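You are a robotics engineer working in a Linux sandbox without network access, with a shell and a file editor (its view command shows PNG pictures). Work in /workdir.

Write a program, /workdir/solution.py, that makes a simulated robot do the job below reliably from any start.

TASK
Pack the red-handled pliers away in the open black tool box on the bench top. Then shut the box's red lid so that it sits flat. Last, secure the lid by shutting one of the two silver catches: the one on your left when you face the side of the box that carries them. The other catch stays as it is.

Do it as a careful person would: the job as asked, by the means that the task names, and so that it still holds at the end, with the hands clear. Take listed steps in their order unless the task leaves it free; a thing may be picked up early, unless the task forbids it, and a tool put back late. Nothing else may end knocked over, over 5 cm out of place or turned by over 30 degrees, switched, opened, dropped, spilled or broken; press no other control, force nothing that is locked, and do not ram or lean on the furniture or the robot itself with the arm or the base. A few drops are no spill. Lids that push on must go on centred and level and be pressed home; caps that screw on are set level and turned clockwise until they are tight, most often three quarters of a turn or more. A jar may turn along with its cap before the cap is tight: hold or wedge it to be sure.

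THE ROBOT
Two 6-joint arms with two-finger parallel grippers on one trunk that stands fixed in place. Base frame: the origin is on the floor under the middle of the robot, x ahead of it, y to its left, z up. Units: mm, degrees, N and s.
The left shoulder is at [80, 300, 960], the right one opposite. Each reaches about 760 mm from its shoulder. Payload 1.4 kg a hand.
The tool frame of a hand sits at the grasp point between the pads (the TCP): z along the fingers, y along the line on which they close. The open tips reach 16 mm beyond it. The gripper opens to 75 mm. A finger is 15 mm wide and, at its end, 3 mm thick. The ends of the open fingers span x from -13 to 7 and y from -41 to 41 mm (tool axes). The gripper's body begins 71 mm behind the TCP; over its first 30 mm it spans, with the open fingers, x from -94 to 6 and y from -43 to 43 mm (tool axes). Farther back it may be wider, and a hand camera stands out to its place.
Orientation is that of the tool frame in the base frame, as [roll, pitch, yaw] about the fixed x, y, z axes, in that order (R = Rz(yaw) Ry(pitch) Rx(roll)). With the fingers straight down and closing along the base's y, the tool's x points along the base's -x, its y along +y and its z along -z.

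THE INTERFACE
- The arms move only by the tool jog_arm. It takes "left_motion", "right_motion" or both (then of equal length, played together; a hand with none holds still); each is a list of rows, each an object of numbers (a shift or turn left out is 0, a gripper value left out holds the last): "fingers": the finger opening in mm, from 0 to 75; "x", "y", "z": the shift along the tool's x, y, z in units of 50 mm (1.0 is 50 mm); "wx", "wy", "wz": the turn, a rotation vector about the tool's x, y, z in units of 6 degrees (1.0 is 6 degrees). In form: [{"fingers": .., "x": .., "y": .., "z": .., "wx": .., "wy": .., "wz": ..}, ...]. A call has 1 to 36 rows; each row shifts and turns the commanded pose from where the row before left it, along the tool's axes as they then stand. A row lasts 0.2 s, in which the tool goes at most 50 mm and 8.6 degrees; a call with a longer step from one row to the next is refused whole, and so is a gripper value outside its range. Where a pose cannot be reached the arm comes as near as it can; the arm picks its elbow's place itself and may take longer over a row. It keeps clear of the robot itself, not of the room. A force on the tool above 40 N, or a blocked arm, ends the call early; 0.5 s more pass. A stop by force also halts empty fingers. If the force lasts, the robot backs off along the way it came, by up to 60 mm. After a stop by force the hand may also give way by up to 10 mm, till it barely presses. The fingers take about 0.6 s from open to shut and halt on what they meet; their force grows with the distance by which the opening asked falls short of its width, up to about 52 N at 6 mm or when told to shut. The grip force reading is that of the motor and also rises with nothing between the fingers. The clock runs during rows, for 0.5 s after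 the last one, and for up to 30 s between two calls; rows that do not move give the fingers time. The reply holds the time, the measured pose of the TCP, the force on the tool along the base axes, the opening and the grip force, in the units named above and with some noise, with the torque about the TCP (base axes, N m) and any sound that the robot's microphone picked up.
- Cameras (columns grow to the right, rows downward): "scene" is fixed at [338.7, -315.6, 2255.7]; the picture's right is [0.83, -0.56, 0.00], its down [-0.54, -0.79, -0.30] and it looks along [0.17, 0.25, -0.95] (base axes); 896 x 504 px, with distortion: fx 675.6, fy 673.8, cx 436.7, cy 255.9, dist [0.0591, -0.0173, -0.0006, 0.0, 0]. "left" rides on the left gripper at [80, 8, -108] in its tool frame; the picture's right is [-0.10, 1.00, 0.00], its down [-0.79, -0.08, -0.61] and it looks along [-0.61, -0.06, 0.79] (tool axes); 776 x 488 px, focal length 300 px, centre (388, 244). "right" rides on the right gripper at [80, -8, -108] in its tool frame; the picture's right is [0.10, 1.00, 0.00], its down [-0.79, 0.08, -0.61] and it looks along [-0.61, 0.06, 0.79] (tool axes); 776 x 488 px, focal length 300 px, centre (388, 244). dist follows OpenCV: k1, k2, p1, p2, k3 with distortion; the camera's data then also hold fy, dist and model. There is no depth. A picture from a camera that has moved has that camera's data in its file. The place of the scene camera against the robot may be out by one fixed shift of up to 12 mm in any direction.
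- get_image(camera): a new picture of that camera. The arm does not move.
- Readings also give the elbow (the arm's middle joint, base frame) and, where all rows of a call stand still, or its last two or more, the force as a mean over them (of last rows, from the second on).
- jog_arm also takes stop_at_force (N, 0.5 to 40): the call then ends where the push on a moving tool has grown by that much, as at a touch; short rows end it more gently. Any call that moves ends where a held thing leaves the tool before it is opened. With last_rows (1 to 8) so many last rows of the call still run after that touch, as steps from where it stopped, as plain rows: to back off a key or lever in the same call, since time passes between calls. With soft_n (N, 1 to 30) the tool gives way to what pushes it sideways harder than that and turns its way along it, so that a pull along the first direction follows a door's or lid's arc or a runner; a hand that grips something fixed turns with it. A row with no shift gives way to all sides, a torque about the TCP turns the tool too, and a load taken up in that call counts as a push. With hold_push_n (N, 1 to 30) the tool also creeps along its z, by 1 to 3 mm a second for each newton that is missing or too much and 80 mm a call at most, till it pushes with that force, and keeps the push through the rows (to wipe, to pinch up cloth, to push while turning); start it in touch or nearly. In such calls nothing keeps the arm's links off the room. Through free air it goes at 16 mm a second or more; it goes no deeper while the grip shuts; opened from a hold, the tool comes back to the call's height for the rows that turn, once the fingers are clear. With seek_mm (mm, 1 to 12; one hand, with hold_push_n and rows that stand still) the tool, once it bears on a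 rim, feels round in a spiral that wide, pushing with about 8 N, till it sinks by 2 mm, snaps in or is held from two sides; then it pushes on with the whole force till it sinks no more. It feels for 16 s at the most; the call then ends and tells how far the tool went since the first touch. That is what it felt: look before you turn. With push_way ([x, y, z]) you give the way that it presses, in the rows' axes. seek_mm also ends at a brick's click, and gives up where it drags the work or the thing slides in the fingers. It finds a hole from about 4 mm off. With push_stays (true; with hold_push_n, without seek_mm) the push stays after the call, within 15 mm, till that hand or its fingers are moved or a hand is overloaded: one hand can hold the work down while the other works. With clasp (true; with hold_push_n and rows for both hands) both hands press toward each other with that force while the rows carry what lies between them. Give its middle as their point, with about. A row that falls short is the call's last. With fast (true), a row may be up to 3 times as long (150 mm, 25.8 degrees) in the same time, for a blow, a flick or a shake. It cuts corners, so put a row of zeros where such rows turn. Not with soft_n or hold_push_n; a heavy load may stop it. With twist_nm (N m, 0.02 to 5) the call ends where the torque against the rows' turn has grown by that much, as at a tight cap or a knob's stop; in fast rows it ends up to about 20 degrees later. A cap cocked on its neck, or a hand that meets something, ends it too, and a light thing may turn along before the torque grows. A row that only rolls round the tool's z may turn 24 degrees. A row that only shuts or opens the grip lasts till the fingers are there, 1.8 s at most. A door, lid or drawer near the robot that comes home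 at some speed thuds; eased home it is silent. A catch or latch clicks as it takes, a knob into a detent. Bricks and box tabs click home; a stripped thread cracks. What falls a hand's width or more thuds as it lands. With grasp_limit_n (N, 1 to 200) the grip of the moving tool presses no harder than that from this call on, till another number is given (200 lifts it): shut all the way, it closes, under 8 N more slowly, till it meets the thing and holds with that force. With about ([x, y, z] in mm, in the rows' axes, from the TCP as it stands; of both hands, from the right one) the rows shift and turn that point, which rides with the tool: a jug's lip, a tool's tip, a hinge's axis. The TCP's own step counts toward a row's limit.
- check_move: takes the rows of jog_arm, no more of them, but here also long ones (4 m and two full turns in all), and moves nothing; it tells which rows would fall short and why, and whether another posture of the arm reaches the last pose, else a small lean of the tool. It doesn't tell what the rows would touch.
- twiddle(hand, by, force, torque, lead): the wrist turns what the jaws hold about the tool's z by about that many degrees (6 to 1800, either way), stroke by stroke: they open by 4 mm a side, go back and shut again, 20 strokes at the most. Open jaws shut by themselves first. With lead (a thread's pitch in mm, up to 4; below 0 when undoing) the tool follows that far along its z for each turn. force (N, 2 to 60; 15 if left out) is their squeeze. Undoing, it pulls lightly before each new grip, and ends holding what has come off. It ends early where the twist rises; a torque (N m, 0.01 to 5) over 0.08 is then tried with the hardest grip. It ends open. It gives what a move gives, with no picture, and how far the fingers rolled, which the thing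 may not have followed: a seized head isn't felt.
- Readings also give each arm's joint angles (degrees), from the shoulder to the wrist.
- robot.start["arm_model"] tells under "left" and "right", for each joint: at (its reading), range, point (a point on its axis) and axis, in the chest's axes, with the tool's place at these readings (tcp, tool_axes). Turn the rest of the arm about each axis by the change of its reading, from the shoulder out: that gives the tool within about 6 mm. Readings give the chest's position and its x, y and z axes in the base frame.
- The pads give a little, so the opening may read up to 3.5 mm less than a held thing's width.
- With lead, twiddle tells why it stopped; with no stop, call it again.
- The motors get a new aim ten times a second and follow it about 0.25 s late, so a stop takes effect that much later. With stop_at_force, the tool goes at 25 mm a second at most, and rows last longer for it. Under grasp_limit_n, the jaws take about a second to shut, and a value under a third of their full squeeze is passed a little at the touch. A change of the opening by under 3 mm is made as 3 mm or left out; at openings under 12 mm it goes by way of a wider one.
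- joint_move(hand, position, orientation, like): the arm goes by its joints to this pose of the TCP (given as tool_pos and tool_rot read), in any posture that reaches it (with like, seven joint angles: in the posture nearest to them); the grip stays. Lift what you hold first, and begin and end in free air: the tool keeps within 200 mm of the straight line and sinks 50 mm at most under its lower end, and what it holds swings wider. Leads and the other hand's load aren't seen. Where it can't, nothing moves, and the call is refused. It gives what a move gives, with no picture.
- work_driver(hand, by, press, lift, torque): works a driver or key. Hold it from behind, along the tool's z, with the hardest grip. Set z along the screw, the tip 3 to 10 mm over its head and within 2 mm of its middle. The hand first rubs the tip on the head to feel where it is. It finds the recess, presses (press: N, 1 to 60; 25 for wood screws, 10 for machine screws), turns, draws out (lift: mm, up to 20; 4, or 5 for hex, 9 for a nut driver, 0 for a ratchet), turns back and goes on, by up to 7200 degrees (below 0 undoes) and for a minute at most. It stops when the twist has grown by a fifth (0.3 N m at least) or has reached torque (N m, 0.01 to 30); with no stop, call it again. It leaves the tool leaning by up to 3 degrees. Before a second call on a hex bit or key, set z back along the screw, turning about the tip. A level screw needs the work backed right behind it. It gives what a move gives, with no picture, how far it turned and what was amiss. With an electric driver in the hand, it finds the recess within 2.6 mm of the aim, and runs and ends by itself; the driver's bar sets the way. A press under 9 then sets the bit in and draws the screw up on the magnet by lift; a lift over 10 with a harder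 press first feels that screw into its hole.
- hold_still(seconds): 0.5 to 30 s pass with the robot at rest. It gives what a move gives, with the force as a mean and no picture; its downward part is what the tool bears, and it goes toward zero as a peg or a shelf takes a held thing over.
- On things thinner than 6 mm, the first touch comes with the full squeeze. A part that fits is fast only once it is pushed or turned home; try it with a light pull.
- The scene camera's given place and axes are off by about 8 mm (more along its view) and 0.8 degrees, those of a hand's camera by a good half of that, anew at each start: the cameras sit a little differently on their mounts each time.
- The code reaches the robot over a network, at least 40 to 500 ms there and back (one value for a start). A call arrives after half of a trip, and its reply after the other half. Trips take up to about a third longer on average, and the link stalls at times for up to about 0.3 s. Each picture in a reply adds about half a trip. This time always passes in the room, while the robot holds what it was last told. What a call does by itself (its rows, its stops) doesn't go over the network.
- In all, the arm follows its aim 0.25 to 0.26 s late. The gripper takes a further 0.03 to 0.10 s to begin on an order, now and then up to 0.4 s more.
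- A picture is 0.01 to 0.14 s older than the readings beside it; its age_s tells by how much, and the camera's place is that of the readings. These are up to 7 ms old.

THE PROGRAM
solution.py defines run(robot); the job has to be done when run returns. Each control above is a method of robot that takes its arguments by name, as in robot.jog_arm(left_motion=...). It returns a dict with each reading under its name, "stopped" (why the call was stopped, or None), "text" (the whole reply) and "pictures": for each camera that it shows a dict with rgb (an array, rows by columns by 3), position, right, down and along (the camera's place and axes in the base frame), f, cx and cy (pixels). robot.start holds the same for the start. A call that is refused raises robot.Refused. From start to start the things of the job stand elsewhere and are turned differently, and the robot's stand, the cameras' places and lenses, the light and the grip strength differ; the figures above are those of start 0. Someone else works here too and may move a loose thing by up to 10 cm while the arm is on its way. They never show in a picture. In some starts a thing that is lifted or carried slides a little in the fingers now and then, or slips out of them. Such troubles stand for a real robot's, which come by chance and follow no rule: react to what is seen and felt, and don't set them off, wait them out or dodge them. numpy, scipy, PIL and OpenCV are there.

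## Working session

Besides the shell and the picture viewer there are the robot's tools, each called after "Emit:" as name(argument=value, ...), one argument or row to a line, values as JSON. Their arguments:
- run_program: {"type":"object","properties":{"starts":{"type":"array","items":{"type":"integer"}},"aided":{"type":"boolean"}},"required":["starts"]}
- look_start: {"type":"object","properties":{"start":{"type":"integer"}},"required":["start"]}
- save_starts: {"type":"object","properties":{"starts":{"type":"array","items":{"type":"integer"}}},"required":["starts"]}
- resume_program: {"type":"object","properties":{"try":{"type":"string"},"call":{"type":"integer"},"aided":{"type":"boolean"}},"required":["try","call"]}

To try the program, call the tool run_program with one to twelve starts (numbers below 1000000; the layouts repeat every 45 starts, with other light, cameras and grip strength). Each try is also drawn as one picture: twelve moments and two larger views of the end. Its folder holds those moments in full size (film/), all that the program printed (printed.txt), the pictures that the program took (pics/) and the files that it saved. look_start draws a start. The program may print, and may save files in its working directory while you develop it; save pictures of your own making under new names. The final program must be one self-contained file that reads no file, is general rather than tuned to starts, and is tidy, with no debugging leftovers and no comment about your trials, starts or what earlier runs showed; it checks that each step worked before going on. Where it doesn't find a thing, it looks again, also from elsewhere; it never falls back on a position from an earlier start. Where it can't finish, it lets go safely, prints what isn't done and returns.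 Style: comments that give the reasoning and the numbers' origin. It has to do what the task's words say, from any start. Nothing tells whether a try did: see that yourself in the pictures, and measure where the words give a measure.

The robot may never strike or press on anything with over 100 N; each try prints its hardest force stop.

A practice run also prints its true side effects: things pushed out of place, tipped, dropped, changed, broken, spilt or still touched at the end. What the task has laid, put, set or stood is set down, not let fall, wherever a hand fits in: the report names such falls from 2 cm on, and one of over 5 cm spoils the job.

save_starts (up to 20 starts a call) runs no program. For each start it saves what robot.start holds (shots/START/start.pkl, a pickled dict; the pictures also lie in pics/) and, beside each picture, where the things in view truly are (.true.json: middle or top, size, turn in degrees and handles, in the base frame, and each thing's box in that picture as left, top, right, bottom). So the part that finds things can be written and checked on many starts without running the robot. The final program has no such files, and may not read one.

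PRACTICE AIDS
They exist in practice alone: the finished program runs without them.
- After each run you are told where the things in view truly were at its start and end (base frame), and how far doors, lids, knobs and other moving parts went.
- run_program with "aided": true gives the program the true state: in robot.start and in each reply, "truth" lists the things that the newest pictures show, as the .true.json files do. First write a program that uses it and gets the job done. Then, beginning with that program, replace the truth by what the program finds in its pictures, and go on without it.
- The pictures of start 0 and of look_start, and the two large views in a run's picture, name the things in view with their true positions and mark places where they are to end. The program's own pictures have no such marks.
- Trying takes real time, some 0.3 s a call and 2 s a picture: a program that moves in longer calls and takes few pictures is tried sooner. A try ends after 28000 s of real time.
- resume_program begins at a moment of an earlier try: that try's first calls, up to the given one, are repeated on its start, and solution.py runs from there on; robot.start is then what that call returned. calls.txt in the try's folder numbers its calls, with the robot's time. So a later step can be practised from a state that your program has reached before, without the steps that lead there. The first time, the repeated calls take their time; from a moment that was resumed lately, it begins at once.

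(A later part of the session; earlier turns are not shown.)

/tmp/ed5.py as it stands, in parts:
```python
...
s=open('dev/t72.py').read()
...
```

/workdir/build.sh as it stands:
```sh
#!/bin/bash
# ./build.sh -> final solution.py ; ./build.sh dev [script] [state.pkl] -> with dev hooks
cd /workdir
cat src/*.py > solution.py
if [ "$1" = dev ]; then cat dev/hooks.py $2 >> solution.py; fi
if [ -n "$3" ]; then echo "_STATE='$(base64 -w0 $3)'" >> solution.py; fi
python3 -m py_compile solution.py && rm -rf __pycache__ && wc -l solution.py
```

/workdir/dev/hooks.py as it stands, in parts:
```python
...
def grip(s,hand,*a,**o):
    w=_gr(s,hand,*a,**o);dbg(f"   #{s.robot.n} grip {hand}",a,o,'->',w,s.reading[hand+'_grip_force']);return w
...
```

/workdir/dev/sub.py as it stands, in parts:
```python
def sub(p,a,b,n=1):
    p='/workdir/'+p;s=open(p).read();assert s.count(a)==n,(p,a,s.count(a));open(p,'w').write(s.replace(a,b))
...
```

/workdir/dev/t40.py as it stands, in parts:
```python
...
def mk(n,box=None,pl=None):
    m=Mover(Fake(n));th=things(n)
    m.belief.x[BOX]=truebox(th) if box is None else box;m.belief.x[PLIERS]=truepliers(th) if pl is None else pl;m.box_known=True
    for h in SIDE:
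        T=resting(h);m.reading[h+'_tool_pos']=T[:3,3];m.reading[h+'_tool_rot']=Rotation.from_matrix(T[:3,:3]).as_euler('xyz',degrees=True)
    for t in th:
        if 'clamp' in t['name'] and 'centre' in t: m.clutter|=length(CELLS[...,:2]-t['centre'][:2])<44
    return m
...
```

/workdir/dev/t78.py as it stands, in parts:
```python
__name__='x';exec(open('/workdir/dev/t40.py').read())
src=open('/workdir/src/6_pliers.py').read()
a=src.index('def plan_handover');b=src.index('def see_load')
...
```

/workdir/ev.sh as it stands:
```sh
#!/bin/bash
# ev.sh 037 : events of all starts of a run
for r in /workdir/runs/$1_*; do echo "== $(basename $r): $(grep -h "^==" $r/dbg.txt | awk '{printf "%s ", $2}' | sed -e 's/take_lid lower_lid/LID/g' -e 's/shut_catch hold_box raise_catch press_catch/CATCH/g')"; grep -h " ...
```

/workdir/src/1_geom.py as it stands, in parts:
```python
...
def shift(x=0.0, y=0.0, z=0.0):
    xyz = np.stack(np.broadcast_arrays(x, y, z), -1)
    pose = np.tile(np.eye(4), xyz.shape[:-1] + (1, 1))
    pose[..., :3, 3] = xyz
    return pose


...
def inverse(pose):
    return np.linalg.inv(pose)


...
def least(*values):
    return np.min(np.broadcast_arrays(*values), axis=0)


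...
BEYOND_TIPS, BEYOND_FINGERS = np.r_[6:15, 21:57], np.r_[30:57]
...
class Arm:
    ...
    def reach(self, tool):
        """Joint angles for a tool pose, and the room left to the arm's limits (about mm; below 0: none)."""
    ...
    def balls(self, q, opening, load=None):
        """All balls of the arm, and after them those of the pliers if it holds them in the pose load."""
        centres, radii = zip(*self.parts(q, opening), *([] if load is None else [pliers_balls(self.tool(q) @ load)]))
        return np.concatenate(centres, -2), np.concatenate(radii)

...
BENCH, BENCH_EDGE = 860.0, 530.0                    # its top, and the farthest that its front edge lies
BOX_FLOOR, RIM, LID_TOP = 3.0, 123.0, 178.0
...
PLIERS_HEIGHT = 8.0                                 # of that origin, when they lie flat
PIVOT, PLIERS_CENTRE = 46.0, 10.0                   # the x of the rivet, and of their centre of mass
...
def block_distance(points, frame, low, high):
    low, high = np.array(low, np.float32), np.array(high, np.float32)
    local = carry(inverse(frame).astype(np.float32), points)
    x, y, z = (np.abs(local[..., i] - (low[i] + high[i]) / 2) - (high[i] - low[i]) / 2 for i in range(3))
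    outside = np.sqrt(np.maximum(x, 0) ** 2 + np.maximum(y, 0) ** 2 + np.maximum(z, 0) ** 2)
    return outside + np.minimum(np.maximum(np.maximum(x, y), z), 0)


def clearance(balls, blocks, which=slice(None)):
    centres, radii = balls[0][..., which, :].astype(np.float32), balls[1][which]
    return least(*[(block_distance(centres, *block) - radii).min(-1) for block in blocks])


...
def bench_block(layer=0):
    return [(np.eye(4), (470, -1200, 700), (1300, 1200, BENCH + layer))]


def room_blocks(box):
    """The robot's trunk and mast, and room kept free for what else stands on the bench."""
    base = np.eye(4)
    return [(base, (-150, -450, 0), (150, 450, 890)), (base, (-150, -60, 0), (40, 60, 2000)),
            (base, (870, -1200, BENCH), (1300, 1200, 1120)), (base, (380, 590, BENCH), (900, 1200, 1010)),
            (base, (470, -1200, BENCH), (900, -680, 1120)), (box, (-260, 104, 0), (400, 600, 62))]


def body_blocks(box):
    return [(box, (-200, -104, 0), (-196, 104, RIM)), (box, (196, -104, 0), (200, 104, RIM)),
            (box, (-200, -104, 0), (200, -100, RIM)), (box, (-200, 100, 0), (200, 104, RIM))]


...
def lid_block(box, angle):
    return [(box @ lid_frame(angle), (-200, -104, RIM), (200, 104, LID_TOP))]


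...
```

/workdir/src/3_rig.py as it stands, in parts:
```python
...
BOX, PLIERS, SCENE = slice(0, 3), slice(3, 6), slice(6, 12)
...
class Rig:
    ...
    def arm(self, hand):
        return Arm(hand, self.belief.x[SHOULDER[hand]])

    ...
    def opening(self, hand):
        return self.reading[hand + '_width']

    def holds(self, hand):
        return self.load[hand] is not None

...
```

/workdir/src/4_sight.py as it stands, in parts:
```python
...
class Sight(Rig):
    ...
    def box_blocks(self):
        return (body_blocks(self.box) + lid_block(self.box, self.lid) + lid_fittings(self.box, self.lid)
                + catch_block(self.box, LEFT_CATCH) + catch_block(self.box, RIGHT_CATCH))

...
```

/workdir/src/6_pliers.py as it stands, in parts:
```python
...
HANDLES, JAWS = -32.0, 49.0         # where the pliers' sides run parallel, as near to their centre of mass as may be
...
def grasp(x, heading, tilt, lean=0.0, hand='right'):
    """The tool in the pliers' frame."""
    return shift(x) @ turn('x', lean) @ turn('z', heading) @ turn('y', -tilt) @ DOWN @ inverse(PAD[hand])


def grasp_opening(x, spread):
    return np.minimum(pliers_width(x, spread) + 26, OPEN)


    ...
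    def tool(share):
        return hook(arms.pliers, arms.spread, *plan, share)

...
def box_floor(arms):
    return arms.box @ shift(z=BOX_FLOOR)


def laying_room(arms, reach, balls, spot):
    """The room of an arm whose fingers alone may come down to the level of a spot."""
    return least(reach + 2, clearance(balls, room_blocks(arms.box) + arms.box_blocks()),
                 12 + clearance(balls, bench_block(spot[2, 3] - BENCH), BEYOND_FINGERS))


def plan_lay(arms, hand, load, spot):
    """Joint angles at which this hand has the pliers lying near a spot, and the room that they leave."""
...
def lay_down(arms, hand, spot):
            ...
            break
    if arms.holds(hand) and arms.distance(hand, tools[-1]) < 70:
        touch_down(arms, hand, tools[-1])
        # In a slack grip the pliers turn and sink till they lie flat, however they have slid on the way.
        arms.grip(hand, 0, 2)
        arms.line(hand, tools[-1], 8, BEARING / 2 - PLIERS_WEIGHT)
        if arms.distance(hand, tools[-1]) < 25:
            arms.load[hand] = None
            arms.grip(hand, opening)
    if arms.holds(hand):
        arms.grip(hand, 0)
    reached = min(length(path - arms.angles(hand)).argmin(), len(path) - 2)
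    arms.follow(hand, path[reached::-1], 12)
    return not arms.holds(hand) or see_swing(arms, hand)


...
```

```bash
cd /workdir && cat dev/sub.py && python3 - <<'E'
exec(open('/workdir/dev/sub.py').read())
p='/workdir/src/6_pliers.py';s=open(p).read()
a='''    return least(reach + 2, clearance(balls, room_blocks(arms.box) + arms.box_blocks()),
                 12 + clearance(balls, bench_block(spot[2, 3] - BENCH), BEYOND_FINGERS))
'''
b='''    # A hand that spans the box from front to back jams as it opens. Its tilt and the round corners take up 12 mm.
    play = sum(clearance(balls, [wall]) for wall in body_blocks(arms.box)[2:]) - 12
    return least(reach + 2, clearance(balls, room_blocks(arms.box) + arms.box_blocks()), 2 * (play - 6),
                 12 + clearance(balls, bench_block(spot[2, 3] - BENCH), BEYOND_FINGERS))
'''
assert a in s;s=s.replace(a,b)
a='''            arms.grip(hand, opening)
    if arms.holds(hand):
'''
b='''            if arms.grip(hand, opening) < opening - 2:      # braced between the walls, it would carry the box off
                arms.grip(hand, arms.opening(hand) - 4, 2)
    if arms.holds(hand):
'''
assert a in s;s=s.replace(a,b)
open(p,'w').write(s)
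E
(python3 dev/t40.py $(seq 0 19) > /tmp/a.txt &  python3 dev/t40.py $(seq 20 39) > /tmp/b.txt; wait); cat /tmp/a.txt /tmp/b.txt | sed -e 's/sw\[[^]]*\]\[[^]]*\]/sw/g' -e 's/([0-9.]*,[0-9.]*s)//' | cut -c1-170
```

```text
def sub(p,a,b,n=1):
    p='/workdir/'+p;s=open(p).read();assert s.count(a)==n,(p,a,s.count(a));open(p,'w').write(s.replace(a,b))
def swap(p,start,end,new):
    p='/workdir/'+p;s=open(p).read();a=s.index(start);b=s.index(end,a+1) if end else len(s);open(p,'w').write(s[:a]+new+s[b:])
0 [677 -30   4] [ 610 -237 -150] best 16 [8] sw grasp[49, 180, 38, 0] r=25 R=23
1 [708 163   2] [684 -76   1] best 16 [5] sw grasp[-46, 0, 38, 0] r=28 R=-13 L=22 f0 at[585, -233, 960] 
2 [691 -43   9] [ 691 -287   -6] best 16 [-3] sw grasp[-46, 0, 38, 0] r=28 R=22
3 [668 122 -11] [ 578 -325   29] best 16 grasp[-46, 0, 38, 0] r=28 R=-5 L=23 f0 at[587, -273, 961] 
4 [660 -19   0] [ 736 -249   96] best 16 [-513] sw grasp[-46, 0, 38, 0] r=28 R=23
5 [675  58 -18] [ 605 -219   60] best 16 grasp[-46, 0, 38, 0] r=28 R=2 L=22 f0 at[578, -321, 990] 
6 [720  81  -5] [ 634 -146  -62] best 16 [-110] sw grasp[49, 0, 38, 0] r=28 R=-5 L=20 f180 at[644, -231, 1010] 
7 [716  65  -9] [ 759 -294  150] best 16 [-0] sw grasp[49, 180, 38, 0] r=24 R=-0 L=22 f180 at[533, -179, 1092] 
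8 [696 152   1] [ 748 -181  -82] best 16 [-591] sw grasp[49, 180, 38, 10] r=29 R=-12 L=23 f180 at[546, -167, 1045] 
9 [667  70   7] [ 591 -258 -106] best 16 grasp[-46, 180, 38, 4] r=28 R=21
10 [710 127   0] [ 708 -305  -65] best 16 [-229] sw grasp[-46, 0, 38, 0] r=28 R=-6 L=22 f0 at[575, -272, 961] 
11 [685  46   0] [ 594 -200  -58] best 16 grasp[49, 0, 38, 10] r=15 R=-1 L=21 f180 at[648, -220, 1059] 
12 [684 144   0] [ 640 -130  -17] best 16 grasp[-26, 0, 32, 4] r=23 R=-6 L=23 f180 at[574, -135, 1074] 
13 [651 187  -1] [ 660 -186 -150] best 16 grasp[49, 180, 38, 0] r=28 R=-8 L=23 f180 at[552, -144, 1042] 
14 [723  64   1] [ 585 -245  -61] best 16 grasp[-26, 0, 38, 0] r=28 R=-1 L=19 f0 at[590, -299, 973] 
15 [710  -2   0] [ 670 -211 -120] best 16 grasp[49, 180, 43, 10] r=16 R=18
16 [675 -14 -26] [ 578 -380   -1] best 16 grasp[-46, 0, 38, 0] r=28 R=20
17 [694 159 -17] [ 745 -241   46] best 16 [-110] sw grasp[-46, 0, 38, 0] r=27 R=-11 L=22 f0 at[610, -241, 962] 
18 [680  65 -30] [ 685 -256  -80] best 16 [-287] sw grasp[-46, 0, 38, 0] r=28 R=-10 L=22 f0 at[571, -322, 974] 
19 [682 130  21] [ 759 -187  122] best 15 [-404] sw grasp[49, 180, 38, 0] r=28 R=-0 L=15 f180 at[536, -180, 1085] 
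20 [690 -35  18] [ 660 -310   19] best 16 grasp[-46, 0, 38, 4] r=28 R=21
21 [680  99  21] [ 693 -345 -146] best 15 grasp[49, 180, 43, 0] r=15 R=11 L=11 f180 at[569, -183, 1125] 
22 [707 193  17] [ 670 -185 -127] best 16 grasp[49, 180, 38, 10] r=29 R=-20 L=21 f0 at[565, -255, 953] 
23 [678 -34  -3] [ 746 -262  169] best 16 grasp[49, 180, 43, -10] r=14 R=24
24 [684 -37   4] [ 737 -442   87] best 16 [-533] sw grasp[49, 180, 38, 0] r=13 R=23
25 [701  95  20] [ 584 -216  120] best 12 grasp[49, 180, 38, -10] r=26 R=-0 L=12 f180 at[546, -180, 1096] 
26 [682   4 -16] [ 640 -294   38] best 16 grasp[-46, 0, 38, 0] r=28 R=17
27 [685 169  -8] [ 684 -181  -75] best 16 [-333] sw grasp[-46, 0, 38, 0] r=28 R=-11 L=23 f0 at[591, -252, 960] 
28 [713  10  13] [ 624 -259   47] best 16 grasp[-46, 0, 38, 0] r=18 R=12
29 [705  46 -30] [ 671 -328   69] best 16 [-136] sw grasp[-46, 0, 38, 0] r=28 R=-9 L=21 f0 at[574, -317, 981] 
30 [713 134  -8] [ 561 -182 -103] best 16 grasp[-46, 180, 38, 0] r=28 R=-7 L=22 f180 at[680, -182, 993] 
31 [702 120  32] [ 588 -278  142] best 5 grasp[-46, 180, 38, 0] r=18 R=1 L=-6 f180 at[670, -240, 1050] 
32 [688  40 -22] [ 590 -330  -64] best 16 grasp[-46, 0, 38, 0] r=28 R=-2 L=21 f0 at[580, -319, 1011] 
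33 [704  49 -18] [ 705 -218  -36] best 16 [7] sw grasp[-46, 0, 38, 0] r=24 R=-9 L=21 f0 at[591, -302, 981] 
34 [667 191  -5] [ 592 -121  -94] best 16 grasp[49, 180, 38, 10] r=29 R=-11 L=23 f180 at[553, -131, 1033] 
35 [683 -27   4] [ 744 -296  -38] best 16 [-72] sw grasp[-46, 0, 38, 0] r=23 R=22
36 [672 -63  -4] [ 555 -336  -78] best 16 grasp[49, 0, 24, 10] r=13 R=19
37 [755  45   9] [ 586 -267  111] best -0 grasp[-46, 180, 38, -4] r=28 R=-2 L=-1 f180 at[653, -257, 1061] 
38 [707  71  -4] [ 700 -215  119] best 16 [-195] sw grasp[49, 180, 38, 0] r=28 R=-0 L=22 f180 at[536, -177, 1085] 
39 [727 116 -24] [ 610 -280  -41] best 16 grasp[-46, 0, 38, 0] r=28 R=-13 L=21 f0 at[571, -288, 962] 
```

```bash
cd /workdir && cat > dev/t98.py <<'E'
import sys;args=sys.argv[1:];sys.argv=sys.argv[:1]
__name__='x';exec(open('/workdir/dev/t40.py').read())
NAMES=['finger']*30+['rail']*9+['motor']*4+['camera']*4+['wrist']*4+['forearm']*6+['pliers']*16
_mx=maximise;WIDE=False;last=None
def maximise(score,low,high,*a):
    global last
    if len(low)==5 and WIDE: low,high,a=(-140,-70,-70,15,-100),(60,70,70,75,100),(600,14)
    last=_mx(score,low,high,*a);return last
def show(m,hand,load):
    q,room=plan_lay(m,hand,load,box_floor(m));arm=m.arm(hand);T=arm.tool(q);c,r=arm.balls(q,grasp_opening(inverse(load)[0,3],0)-8,load)
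    out=['room %.0f'%room,str(last[0].round().astype(int)),'reach %.0f'%arm.reach(T)[1],'sink %.0f'%((T@load@shift(PLIERS_CENTRE))[2,3]-BENCH-BOX_FLOOR-PLIERS_HEIGHT),'play %.0f'%sum(clearance((c,r),[w]) for w in body_blocks(m.box)[2:])]
    for name,b in list(zip(('near','far','front','back'),body_blocks(m.box)))+[('lid',lid_block(m.box,105)[0])]:
        d=block_distance(c.astype(np.float32),*b)-r
        if d.min()<room+8: out.append('%s-%s %.0f'%(NAMES[d.argmin()],name,d.min()))
    return ' '.join(out)
for n in args:
    m=mk(int(n)) if ',' not in n else mk(0,box=eval(n));print(n,m.belief.x[BOX].astype(int))
    for hand,x,h,t in [('left',JAWS+6,0,40),('left',JAWS+6,180,40),('left',HANDLES,0,40),('left',HANDLES,180,40)]+[('right',x,h,t) for x in (HANDLES-14,HANDLES+6,JAWS) for h in (0,180) for t in (38,43)]:
        for WIDE in (False,True): print('  ',hand,x,h,t,'W' if WIDE else ' ',show(m,hand,inverse(grasp(x,h,t,hand=hand))),flush=True)
E
(python3 dev/t98.py 31 > /tmp/a.txt & python3 dev/t98.py 37 > /tmp/b.txt; wait); cat /tmp/a.txt /tmp/b.txt
```

```text
31 [702 120  32]
   left 55.0 0 40   room -4 [-70 -21  34  51  30] reach -2 sink 16 play 18 camera-near -1 forearm-lid -1
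   left 55.0 0 40 W room -2 [-121    4   55   43   -3] reach 1 sink 6 play 97 pliers-near -1
   left 55.0 180 40   room -6 [-70 -33  31  51  25] reach -4 sink 17 play 19 camera-near -0 pliers-front -2 forearm-lid -2
   left 55.0 180 40 W room 2 [-140   13   52   34   -8] reach 4 sink 11 play 98 rail-near 5 forearm-lid 5
   left -32.0 0 40   room -8 [-70  26  35  47  60] reach 78 sink 16 play 19 camera-back -5 forearm-lid -5
   left -32.0 0 40 W room 2 [-139   14   52   34   -7] reach 4 sink 7 play 82 motor-near 4 forearm-lid 4
   left -32.0 180 40   room -2 [-62 -24  35  58  27] reach 55 sink 16 play 19 camera-near 2 finger-front 2 forearm-lid 2
   left -32.0 180 40 W room -1 [-123   22   60   42    0] reach 3 sink 6 play 74 camera-near 0
   right -46.0 0 38   room -10 [-70 -49  -7  50  60] reach -9 sink 12 play 32 motor-front -8
   right -46.0 0 38 W room -1 [-123  -16   -3   42    1] reach -2 sink 5 play 81 motor-near 0
   right -46.0 0 43   room -9 [-70 -50  -8  51  60] reach -6 sink 10 play 31 finger-front -7
   right -46.0 0 43 W room 0 [-123  -16   -4   42    1] reach -1 sink 1 play 80 camera-near 0
   right -46.0 180 38   room 1 [-47  -5   3  61 -40] reach 3 sink 16 play 20 motor-near 4 camera-front 8
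   right -46.0 180 38 W room -1 [-116   22   -6   48    0] reach 48 sink 11 play 83 motor-near 1
   right -46.0 180 43   room 5 [-52  11  15  61 -28] reach 7 sink 16 play 22 camera-near 8 camera-front 9
   right -46.0 180 43 W room -1 [-117    4  -11   46   -2] reach 27 sink 2 play 80 camera-near -1
   right -26.0 0 38   room -11 [-70 -50  -8  50  60] reach -10 sink 13 play 32 finger-front -8
   right -26.0 0 38 W room -1 [-123   12   -1   42    6] reach -1 sink 6 play 78 motor-near 1
   right -26.0 0 43   room -8 [-53   2   0  57  55] reach -6 sink 16 play 16 camera-near -4
   right -26.0 0 43 W room 0 [-123  -15   -4   42    0] reach -2 sink 1 play 81 camera-near 0
   right -26.0 180 38   room -3 [-59 -27  23  56 -48] reach -1 sink 12 play 48 motor-near -0 pliers-front -1
   right -26.0 180 38 W room -2 [-116   27  -10   47    2] reach 40 sink 10 play 78 pliers-near 0
   right -26.0 180 43   room 4 [-58  20  19  60 -25] reach 5 sink 16 play 22 motor-near 7 finger-back 9
   right -26.0 180 43 W room 2 [-60 -17 -25  61  26] reach 3 sink 16 play 26 camera-near 5
   right 49.0 0 38   room -4 [-61 -16  16  53 -56] reach -3 sink 11 play 32 motor-near -1 camera-front -2
   right 49.0 0 38 W room -2 [-129   -1    2   40    3] reach -3 sink 3 play 99 motor-near -1
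   right 49.0 0 43   room -3 [-69 -25 -21  55  37] reach -2 sink 16 play 18 camera-near -0
   right 49.0 0 43 W room -3 [-114   -6    0   48    0] reach 55 sink 7 play 100 pliers-near -1
   right 49.0 180 38   room -9 [-70  10  11  56  47] reach -8 sink 12 play 51 camera-near -6
   right 49.0 180 38 W room -0 [-123   -7   -1   41    4] reach -2 sink 3 play 95 camera-near 0
   right 49.0 180 43   room -2 [-62 -43  14  54 -49] reach -1 sink 12 play 33 motor-near 0 camera-front 0
   right 49.0 180 43 W room 0 [-123   -8   -4   42    0] reach -1 sink 1 play 97 motor-near 0
37 [755  45   9]
   left 55.0 0 40   room -7 [-70  -7  14  50 -33] reach -6 sink 14 play 70 camera-near -5 forearm-lid -5
   left 55.0 0 40 W room -2 [-121   36   28   43   -6] reach 68 sink 6 play 97 motor-near -0
   left 55.0 180 40   room -1 [-45  -7  29  55 -56] reach 1 sink 15 play 19 motor-near 2 rail-back 3 forearm-lid 2
   left 55.0 180 40 W room 2 [-140   19   20   35  -18] reach 6 sink 13 play 95 rail-near 5
   left -32.0 0 40   room -0 [-68  44   3  44  60] reach 28 sink 14 play 37 camera-back 3 camera-lid 3
   left -32.0 0 40 W room 2 [-139   16   19   35  -19] reach 4 sink 8 play 79 motor-near 3
   left -32.0 180 40   room 2 [-34  -1  29  62 -36] reach 3 sink 16 play 49 motor-near 5 finger-back 6 forearm-lid 5
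   left -32.0 180 40 W room 2 [-73 -29   0  55  15] reach 4 sink 16 play 21 camera-near 6 camera-back 6
   right -46.0 0 38   room -3 [-70 -47   8  51 -50] reach -2 sink 16 play 28 motor-near 0 camera-front 0
   right -46.0 0 38 W room -1 [-130  -11    6   43   31] reach -1 sink 10 play 73 motor-near 1 finger-front 1
   right -46.0 0 43   room -2 [-58 -48   6  55 -50] reach -0 sink 15 play 36 motor-near 1 camera-front 2
   right -46.0 0 43 W room 1 [-134   -3   13   44   40] reach 0 sink 6 play 65 camera-near 2 rail-front 2
   right -46.0 180 38   room -2 [-70 -22  21  55 -43] reach 7 sink 8 play 65 motor-near -0 pliers-front -1
   right -46.0 180 38 W room -1 [-116  -37  -19   48    0] reach 6 sink 11 play 84 camera-near 1 finger-front 7
   right -46.0 180 43   room -2 [-69  -6  20  57 -38] reach -2 sink 7 play 48 motor-near -0 camera-front -0
   right -46.0 180 43 W room -1 [-117  -38  -17   45    1] reach -2 sink 2 play 83 camera-near -1 finger-front 3
   right -26.0 0 38   room -3 [-70 -41  12  52 -48] reach -1 sink 16 play 36 motor-near 0 camera-front 1
   right -26.0 0 38 W room -0 [-131    3   10   44   45] reach -0 sink 11 play 60 motor-near 2 rail-front 2
   right -26.0 0 43   room -2 [-70 -34  15  53 -43] reach -1 sink 15 play 30 motor-near 1 camera-front 1
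   right -26.0 0 43 W room 0 [-132   -4   11   44   38] reach 0 sink 8 play 66 camera-near 2 rail-front 2
   right -26.0 180 38   room -3 [-64 -23  20  60 -38] reach 26 sink 15 play 53 motor-near 2 pliers-front -0
   right -26.0 180 38 W room -2 [-116  -37  -20   47    3] reach 5 sink 10 play 79 motor-near 0 finger-front 1
   right -26.0 180 43   room -2 [-64 -25  21  57 -37] reach 4 sink 8 play 55 motor-near -0 pliers-front -0
   right -26.0 180 43 W room -2 [-116  -32  -16   46    1] reach -4 sink 2 play 84 camera-near -2
   right 49.0 0 38   room -5 [-70 -50   9  50 -54] reach -4 sink 10 play 74 motor-near -3 pliers-front -3
   right 49.0 0 38 W room -1 [-131   -2   10   44   35] reach -1 sink 8 play 81 pliers-near 1 rail-front 7
   right 49.0 0 43   room -3 [-69 -17  12  55 -41] reach -2 sink 15 play 53 motor-near 0 camera-front 0
   right 49.0 0 43 W room -1 [-131  -22    4   42   24] reach -2 sink 6 play 94 motor-near -0 rail-front 0
   right 49.0 180 38   room -8 [-70   5  -3  56  49] reach -8 sink 11 play 52 camera-near -6 rail-front -4
   right 49.0 180 38 W room -0 [-131  -15    8   43   28] reach -1 sink 5 play 78 motor-near 1 rail-front 2
   right 49.0 180 43   room -1 [-67 -47   7  53 -40] reach -1 sink 8 play 27 motor-near 1 camera-front 1
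   right 49.0 180 43 W room -0 [-131  -14    7   43   29] reach 0 sink 11 play 77 camera-near 2 rail-front 2
```

```bash
cd /workdir && ./build.sh dev && timeout 500 python3 dev/sim.py 31 7
```

```text
2007 solution.py
31 dry ok 38.2
7 dry ok 35.5
log hash 7cb64b1158e2727fce3f2a2166a33665
```

Emit:
run_program(
  starts=[31,76,121,166,211,256,37,82,127,172],
  aided=true,
)

```text
start 31: the program ran to its end; ended at 243 s after 91 calls; force stops 0; side effects: none; picture: runs/069_start31/film.png
truly, at the start (base frame, mm): pliers middle [588.0, -278.0, 868.0], turned 142.0 degrees; tool box top [702.0, 121.0, 863.0], turned 33.0 degrees; tool box lid middle [607.0, 269.0, 1078.0], turned to 105.0 degrees (shut 0.0, open 105.0); tool box left catch middle [685.0, -60.0, 939.0], turned to 90.0 degrees (shut 0.0, open 90.0); oily hose clamp middle [680.0, -426.0, 866.0], turned 0.0 degrees; rubber mallet middle [650.0, 500.0, 889.0], turned -80.0 degrees; oily hose clamp middle [680.0, -556.0, 866.0], turned 0.0 degrees; tool box middle [702.0, 121.0, 921.0], turned 33.0 degrees
truly, at the end (base frame, mm): tool box lid middle [703.0, 118.0, 1026.0], turned to -0.0 degrees (shut 0.0, open 105.0); tool box left catch middle [671.0, -40.0, 986.0], turned to 0.0 degrees (shut 0.0, open 90.0); rubber mallet middle [650.0, 500.0, 889.0], turned -80.0 degrees; oily hose clamp middle [680.0, -426.0, 866.0], turned 0.0 degrees
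truly, parts that move: tool box lid turns from 0 (shut) to 105 (open) degrees: 105 at the start, -0 to 105 on the way, -0 at the end; tool box left catch turns from 0 (shut) to 90 (open) degrees: 90 at the start, -0 to 90 on the way, 0 at the end; ultrasonic bath timer knob turns from 0 (shut) to 270 (open) degrees: 0 at the start, 0 to 0 on the way, 0 at the end; tool box right catch turns from 0 (shut) to 90 (open) degrees: 90 at the start, 90 to 90 on the way, 90 at the end

start 76: the program ran to its end; ended at 332 s after 138 calls; force stops 0; side effects: none; picture: runs/069_start76/film.png
truly, at the start (base frame, mm): pliers middle [588.0, -278.0, 868.0], turned 142.0 degrees; tool box top [702.0, 121.0, 863.0], turned 33.0 degrees; tool box lid middle [607.0, 269.0, 1078.0], turned to 105.0 degrees (shut 0.0, open 105.0); tool box left catch middle [685.0, -60.0, 939.0], turned to 90.0 degrees (shut 0.0, open 90.0); oily hose clamp middle [680.0, -426.0, 866.0], turned 0.0 degrees; rubber mallet middle [650.0, 500.0, 889.0], turned -80.0 degrees; oily hose clamp middle [680.0, -556.0, 866.0], turned 0.0 degrees; tool box middle [702.0, 121.0, 921.0], turned 33.0 degrees
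truly, at the end (base frame, mm): tool box lid middle [697.0, 111.0, 1026.0], turned to -0.0 degrees (shut 0.0, open 105.0); tool box left catch middle [665.0, -48.0, 986.0], turned to 0.0 degrees (shut 0.0, open 90.0); rubber mallet middle [650.0, 500.0, 889.0], turned -80.0 degrees; oily hose clamp middle [680.0, -426.0, 866.0], turned 0.0 degrees
truly, parts that move: tool box lid turns from 0 (shut) to 105 (open) degrees: 105 at the start, -0 to 105 on the way, -0 at the end; tool box left catch turns from 0 (shut) to 90 (open) degrees: 90 at the start, 0 to 90 on the way, 0 at the end; ultrasonic bath timer knob turns from 0 (shut) to 270 (open) degrees: 0 at the start, 0 to 0 on the way, 0 at the end; tool box right catch turns from 0 (shut) to 90 (open) degrees: 90 at the start, 90 to 90 on the way, 90 at the end
trouble: the catch did not click home

start 121: the program ran to its end; ended at 610 s after 242 calls; force stops 0; side effects: none; picture: runs/069_start121/film.png
truly, at the start (base frame, mm): pliers middle [588.0, -278.0, 868.0], turned 142.0 degrees; tool box top [702.0, 121.0, 863.0], turned 33.0 degrees; tool box lid middle [607.0, 269.0, 1078.0], turned to 105.0 degrees (shut 0.0, open 105.0); tool box left catch middle [685.0, -60.0, 939.0], turned to 90.0 degrees (shut 0.0, open 90.0); oily hose clamp middle [680.0, -426.0, 866.0], turned 0.0 degrees; rubber mallet middle [650.0, 500.0, 889.0], turned -80.0 degrees; oily hose clamp middle [680.0, -556.0, 866.0], turned 0.0 degrees; tool box middle [702.0, 121.0, 921.0], turned 33.0 degrees
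truly, at the end (base frame, mm): tool box lid middle [698.0, 119.0, 1026.0], turned to -0.0 degrees (shut 0.0, open 105.0); tool box left catch middle [663.0, -39.0, 986.0], turned to 0.0 degrees (shut 0.0, open 90.0); rubber mallet middle [650.0, 500.0, 889.0], turned -80.0 degrees; oily hose clamp middle [680.0, -426.0, 866.0], turned 0.0 degrees
truly, parts that move: tool box lid turns from 0 (shut) to 105 (open) degrees: 105 at the start, -0 to 105 on the way, -0 at the end; tool box left catch turns from 0 (shut) to 90 (open) degrees: 90 at the start, -0 to 90 on the way, 0 at the end; ultrasonic bath timer knob turns from 0 (shut) to 270 (open) degrees: 0 at the start, 0 to 0 on the way, 0 at the end; tool box right catch turns from 0 (shut) to 90 (open) degrees: 90 at the start, 90 to 90 on the way, 90 at the end

start 166: the program ran to its end; ended at 269 s after 106 calls; force stops 0; side effects: none; picture: runs/069_start166/film.png
truly, at the start (base frame, mm): pliers middle [588.0, -278.0, 868.0], turned 142.0 degrees; tool box top [702.0, 121.0, 863.0], turned 33.0 degrees; tool box lid middle [607.0, 269.0, 1078.0], turned to 105.0 degrees (shut 0.0, open 105.0); tool box left catch middle [685.0, -60.0, 939.0], turned to 90.0 degrees (shut 0.0, open 90.0); oily hose clamp middle [680.0, -426.0, 866.0], turned 0.0 degrees; rubber mallet middle [650.0, 500.0, 889.0], turned -80.0 degrees; oily hose clamp middle [680.0, -556.0, 866.0], turned 0.0 degrees; tool box middle [702.0, 121.0, 921.0], turned 33.0 degrees; greasy bearing middle [600.0, -700.0, 866.0], turned 0.0 degrees
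truly, at the end (base frame, mm): tool box lid middle [699.0, 111.0, 1026.0], turned to -0.0 degrees (shut 0.0, open 105.0); tool box left catch middle [669.0, -48.0, 986.0], turned to 0.0 degrees (shut 0.0, open 90.0); rubber mallet middle [650.0, 500.0, 889.0], turned -80.0 degrees; oily hose clamp middle [680.0, -426.0, 866.0], turned 0.0 degrees
truly, parts that move: tool box lid turns from 0 (shut) to 105 (open) degrees: 105 at the start, -0 to 105 on the way, -0 at the end; tool box left catch turns from 0 (shut) to 90 (open) degrees: 90 at the start, -0 to 90 on the way, 0 at the end; ultrasonic bath timer knob turns from 0 (shut) to 270 (open) degrees: 0 at the start, 0 to 0 on the way, 0 at the end; tool box right catch turns from 0 (shut) to 90 (open) degrees: 90 at the start, 90 to 90 on the way, 90 at the end

start 211: the program ran to its end; ended at 266 s after 109 calls; force stops 0; side effects: none; picture: runs/069_start211/film.png
truly, at the start (base frame, mm): pliers middle [588.0, -278.0, 868.0], turned 142.0 degrees; tool box top [702.0, 121.0, 863.0], turned 33.0 degrees; tool box lid middle [607.0, 269.0, 1078.0], turned to 105.0 degrees (shut 0.0, open 105.0); tool box left catch middle [685.0, -60.0, 939.0], turned to 90.0 degrees (shut 0.0, open 90.0); oily hose clamp middle [680.0, -426.0, 866.0], turned 0.0 degrees; rubber mallet middle [650.0, 500.0, 889.0], turned -80.0 degrees; oily hose clamp middle [680.0, -556.0, 866.0], turned 0.0 degrees; tool box middle [702.0, 121.0, 921.0], turned 33.0 degrees
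truly, at the end (base frame, mm): tool box lid middle [699.0, 114.0, 1026.0], turned to -0.0 degrees (shut 0.0, open 105.0); tool box left catch middle [667.0, -44.0, 986.0], turned to 0.0 degrees (shut 0.0, open 90.0); rubber mallet middle [650.0, 500.0, 889.0], turned -80.0 degrees; oily hose clamp middle [680.0, -426.0, 866.0], turned 0.0 degrees
truly, parts that move: tool box lid turns from 0 (shut) to 105 (open) degrees: 105 at the start, -0 to 105 on the way, -0 at the end; tool box left catch turns from 0 (shut) to 90 (open) degrees: 90 at the start, -0 to 90 on the way, 0 at the end; ultrasonic bath timer knob turns from 0 (shut) to 270 (open) degrees: 0 at the start, 0 to 0 on the way, 0 at the end; tool box right catch turns from 0 (shut) to 90 (open) degrees: 90 at the start, 90 to 90 on the way, 90 at the end

start 256: the program ran to its end; ended at 288 s after 111 calls; force stops 0; side effects: none; picture: runs/069_start256/film.png
truly, at the start (base frame, mm): pliers middle [588.0, -278.0, 868.0], turned 142.0 degrees; tool box top [702.0, 121.0, 863.0], turned 33.0 degrees; tool box lid middle [607.0, 269.0, 1078.0], turned to 105.0 degrees (shut 0.0, open 105.0); tool box left catch middle [685.0, -60.0, 939.0], turned to 90.0 degrees (shut 0.0, open 90.0); oily hose clamp middle [680.0, -426.0, 866.0], turned 0.0 degrees; rubber mallet middle [650.0, 500.0, 889.0], turned -80.0 degrees; oily hose clamp middle [680.0, -556.0, 866.0], turned 0.0 degrees; tool box middle [702.0, 121.0, 921.0], turned 33.0 degrees
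truly, at the end (base frame, mm): tool box lid middle [696.0, 111.0, 1026.0], turned to -0.0 degrees (shut 0.0, open 105.0); tool box left catch middle [664.0, -47.0, 986.0], turned to 0.0 degrees (shut 0.0, open 90.0); rubber mallet middle [650.0, 500.0, 889.0], turned -80.0 degrees; oily hose clamp middle [680.0, -426.0, 866.0], turned 0.0 degrees
truly, parts that move: tool box lid turns from 0 (shut) to 105 (open) degrees: 105 at the start, -0 to 105 on the way, -0 at the end; tool box left catch turns from 0 (shut) to 90 (open) degrees: 90 at the start, -0 to 90 on the way, 0 at the end; tool box right catch turns from 0 (shut) to 90 (open) degrees: 90 at the start, 90 to 90 on the way, 90 at the end; ultrasonic bath timer knob turns from 0 (shut) to 270 (open) degrees: 0 at the start, 0 to 0 on the way, 0 at the end

start 37: the program ran to its end; ended at 291 s after 125 calls; force stops 0; side effects: none; picture: runs/069_start37/film.png
truly, at the start (base frame, mm): pliers middle [586.0, -267.0, 868.0], turned 111.0 degrees; tool box top [756.0, 46.0, 863.0], turned 10.0 degrees; tool box lid middle [726.0, 219.0, 1078.0], turned to 105.0 degrees (shut 0.0, open 105.0); tool box left catch middle [670.0, -114.0, 939.0], turned to 90.0 degrees (shut 0.0, open 90.0); rubber mallet middle [650.0, 450.0, 889.0], turned -80.0 degrees; oily hose clamp middle [680.0, -476.0, 866.0], turned 0.0 degrees; oily hose clamp middle [680.0, -606.0, 866.0], turned 0.0 degrees; tool box middle [756.0, 46.0, 921.0], turned 10.0 degrees
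truly, at the end (base frame, mm): tool box lid middle [757.0, 42.0, 1026.0], turned to -0.0 degrees (shut 0.0, open 105.0); tool box left catch middle [666.0, -92.0, 986.0], turned to 0.0 degrees (shut 0.0, open 90.0); rubber mallet middle [650.0, 450.0, 889.0], turned -80.0 degrees
truly, parts that move: tool box lid turns from 0 (shut) to 105 (open) degrees: 105 at the start, -0 to 105 on the way, -0 at the end; tool box left catch turns from 0 (shut) to 90 (open) degrees: 90 at the start, -0 to 90 on the way, 0 at the end; tool box right catch turns from 0 (shut) to 90 (open) degrees: 90 at the start, 90 to 90 on the way, 90 at the end

start 82: the program ran to its end; ended at 303 s after 129 calls; force stops 0; side effects: none; picture: runs/069_start82/film.png
truly, at the start (base frame, mm): pliers middle [586.0, -267.0, 868.0], turned 111.0 degrees; tool box top [756.0, 46.0, 863.0], turned 10.0 degrees; tool box lid middle [726.0, 219.0, 1078.0], turned to 105.0 degrees (shut 0.0, open 105.0); tool box left catch middle [670.0, -114.0, 939.0], turned to 90.0 degrees (shut 0.0, open 90.0); rubber mallet middle [650.0, 450.0, 889.0], turned -80.0 degrees; oily hose clamp middle [680.0, -476.0, 866.0], turned 0.0 degrees; oily hose clamp middle [680.0, -606.0, 866.0], turned 0.0 degrees; tool box middle [756.0, 46.0, 921.0], turned 10.0 degrees
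truly, at the end (base frame, mm): tool box lid middle [757.0, 42.0, 1026.0], turned to -0.0 degrees (shut 0.0, open 105.0); tool box left catch middle [667.0, -92.0, 986.0], turned to 0.0 degrees (shut 0.0, open 90.0); rubber mallet middle [650.0, 450.0, 889.0], turned -80.0 degrees
truly, parts that move: tool box lid turns from 0 (shut) to 105 (open) degrees: 105 at the start, -0 to 105 on the way, -0 at the end; tool box left catch turns from 0 (shut) to 90 (open) degrees: 90 at the start, 0 to 90 on the way, 0 at the end; tool box right catch turns from 0 (shut) to 90 (open) degrees: 90 at the start, 90 to 90 on the way, 90 at the end

start 127: the program ran to its end; ended at 295 s after 126 calls; force stops 0; side effects: none; picture: runs/069_start127/film.png
truly, at the start (base frame, mm): pliers middle [586.0, -267.0, 868.0], turned 111.0 degrees; tool box top [756.0, 46.0, 863.0], turned 10.0 degrees; tool box lid middle [726.0, 219.0, 1078.0], turned to 105.0 degrees (shut 0.0, open 105.0); tool box left catch middle [670.0, -114.0, 939.0], turned to 90.0 degrees (shut 0.0, open 90.0); rubber mallet middle [650.0, 450.0, 889.0], turned -80.0 degrees; oily hose clamp middle [680.0, -476.0, 866.0], turned 0.0 degrees; oily hose clamp middle [680.0, -606.0, 866.0], turned 0.0 degrees; tool box middle [756.0, 46.0, 921.0], turned 10.0 degrees
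truly, at the end (base frame, mm): tool box lid middle [757.0, 42.0, 1026.0], turned to -0.0 degrees (shut 0.0, open 105.0); tool box left catch middle [666.0, -92.0, 986.0], turned to 0.0 degrees (shut 0.0, open 90.0); rubber mallet middle [650.0, 450.0, 889.0], turned -80.0 degrees
truly, parts that move: tool box lid turns from 0 (shut) to 105 (open) degrees: 105 at the start, -0 to 105 on the way, -0 at the end; tool box left catch turns from 0 (shut) to 90 (open) degrees: 90 at the start, -0 to 90 on the way, 0 at the end; tool box right catch turns from 0 (shut) to 90 (open) degrees: 90 at the start, 90 to 90 on the way, 90 at the end

start 172: the program ran to its end; ended at 298 s after 128 calls; force stops 0; side effects: none; picture: runs/069_start172/film.png
truly, at the start (base frame, mm): pliers middle [586.0, -267.0, 868.0], turned 111.0 degrees; tool box top [756.0, 46.0, 863.0], turned 10.0 degrees; tool box lid middle [726.0, 219.0, 1078.0], turned to 105.0 degrees (shut 0.0, open 105.0); tool box left catch middle [670.0, -114.0, 939.0], turned to 90.0 degrees (shut 0.0, open 90.0); rubber mallet middle [650.0, 450.0, 889.0], turned -80.0 degrees; oily hose clamp middle [680.0, -476.0, 866.0], turned 0.0 degrees; oily hose clamp middle [680.0, -606.0, 866.0], turned 0.0 degrees; tool box middle [756.0, 46.0, 921.0], turned 10.0 degrees
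truly, at the end (base frame, mm): tool box lid middle [757.0, 42.0, 1026.0], turned to -0.0 degrees (shut 0.0, open 105.0); tool box left catch middle [667.0, -92.0, 986.0], turned to 0.0 degrees (shut 0.0, open 90.0); rubber mallet middle [650.0, 450.0, 889.0], turned -80.0 degrees
truly, parts that move: tool box lid turns from 0 (shut) to 105 (open) degrees: 105 at the start, -0 to 105 on the way, -0 at the end; tool box left catch turns from 0 (shut) to 90 (open) degrees: 90 at the start, -0 to 90 on the way, 0 at the end; tool box right catch turns from 0 (shut) to 90 (open) degrees: 90 at the start, 90 to 90 on the way, 90 at the end
```

```bash
cd /workdir && ./ev.sh 069 200 14
```

```text
== 069_start121: pick_up nudge pick_up hand_over lay_down lay_down lay_down nudge nudge pick_up lay_down LID CATCH 
   #90 ['left']  None ['the left forearm leant on something, up to 5 N']
   #91 ['left']  None ['the left forearm leant on something, up to 10 N']
   #92 ['left']  None ['the left forearm leant on something, up to 10 N']
   #93 ['left']  None ['the left forearm leant on something, up to 8 N']
   #94 ['left']  None ['the left forearm leant on something, up to 7 N']
   #95 ['left']  None ['the left forearm leant on something, up to 6 N']
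   #178 ['right']  None ['the right wrist leant on something, up to 6 N']
   #179 ['right']  None ['the right wrist leant on something, up to 8 N']
   #180 ['right']  None ['the right wrist leant on something, up to 9 N']
   #181 ['right']  None ['the right wrist leant on something, up to 5 N']
   #182 ['right']  None ['the right wrist leant on something, up to 5 N']
   #232 ['left', 'right']  stopped in row 7 (right hand): the arm was blocked ['heard: click']
 #185 pliers True (75, 92) tries 8 [648.4  68.3 247.7] 1 [([641.0, 68.0, 872.0], -112.0)]
== 069_start127: pick_up hand_over lay_down lay_down LID CATCH 
 #74 pliers True (58, 92) tries 16 [766.   59.9 171.2] 0 [([763.0, 59.0, 872.0], 175.0)]
== 069_start166: pick_up lay_down LID CATCH 
   #44 ['right']  None ['the right wrist leant on something, up to 8 N']
   #45 ['right']  None ['the right wrist leant on something, up to 7 N']
   #46 ['right']  None ['the right wrist leant on something, up to 8 N']
   #47 ['right']  None ['the right wrist leant on something, up to 7 N']
   #48 ['right']  None ['the right wrist leant on something, up to 8 N']
 #51 pliers True (72, 92) tries 16 [650.8  83.  172.1] 0 [([647.0, 99.0, 872.0], 173.0)]
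== 069_start172: pick_up hand_over lay_down LID CATCH 
 #72 pliers True (67, 92) tries 16 [753.9  67.1 225. ] 0 [([764.0, 60.0, 872.0], -135.0)]
== 069_start211: pick_up lay_down LID CATCH 
   #45 ['right']  None ['the right wrist leant on something, up to 5 N']
   #46 ['right']  None ['the right wrist leant on something, up to 9 N']
   #47 ['right']  None ['the right wrist leant on something, up to 14 N']
   #48 ['right']  None ['the right wrist leant on something, up to 10 N']
   #49 ['right']  None ['the right wrist leant on something, up to 6 N']
   #99 ['left', 'right']  stopped in row 7 (right hand): the arm was blocked ['heard: click']
 #52 pliers True (66, 92) tries 16 [665.5  51.4 249.1] 1 [([647.0, 59.0, 872.0], -112.0)]
== 069_start256: pick_up lay_down LID CATCH 
   #44 ['right']  None ['the right wrist leant on something, up to 11 N']
   #45 ['right']  None ['the right wrist leant on something, up to 8 N']
   #46 ['right']  None ['the right wrist leant on something, up to 8 N']
   #47 ['right']  None ['the right wrist leant on something, up to 12 N']
   #48 ['right']  stopped in row 4 (right hand): the arm was blocked (hand on something outside) ['the right wrist leant on something, up to 11 N']
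   #105 ['left']  stopped in row 6 (left hand): the held thing left the tool []
 #52 pliers True (59, 92) tries 16 [634.1  78.4 170.6] 1 [([644.0, 98.0, 872.0], 172.0)]
== 069_start31: pick_up lay_down LID CATCH 
   #35 ['right']  stopped in row 29 (right hand): the held thing left the tool ['heard: thud']
 #40 pliers True (64, 92) tries 16 [727.1 120.  229.3] 2 [([714.0, 123.0, 872.0], -129.0)]
== 069_start37: pick_up hand_over lay_down LID CATCH 
   #119 ['left']  stopped in row 6 (left hand): the held thing left the tool []
 #71 pliers True (72, 92) tries 16 [758.1  67.  225.6] 1 [([761.0, 59.0, 872.0], -136.0)]
== 069_start76: pick_up lay_down LID CATCH CATCH 
   #50 ['right']  None ['the right wrist leant on something, up to 10 N']
   #51 ['right']  None ['the right wrist leant on something, up to 12 N']
   #52 ['right']  None ['the right wrist leant on something, up to 10 N']
   #53 ['right']  None ['the right wrist leant on something, up to 4 N']
TROUBLE g the catch did not click home
   #128 ['left', 'right']  stopped in row 6 (left hand): the held thing left the tool ['heard: click']
 #57 pliers True (68, 92) tries 16 [654.9  85.6 172.1] 1 [([649.0, 95.0, 872.0], 172.0)]
== 069_start82: pick_up hand_over lay_down LID CATCH 
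   #123 ['left']  stopped in row 4 (left hand): the held thing left the tool []
 #73 pliers True (64, 92) tries 16 [759.2  60.1 225.6] 1 [([764.0, 54.0, 872.0], -136.0)]
```

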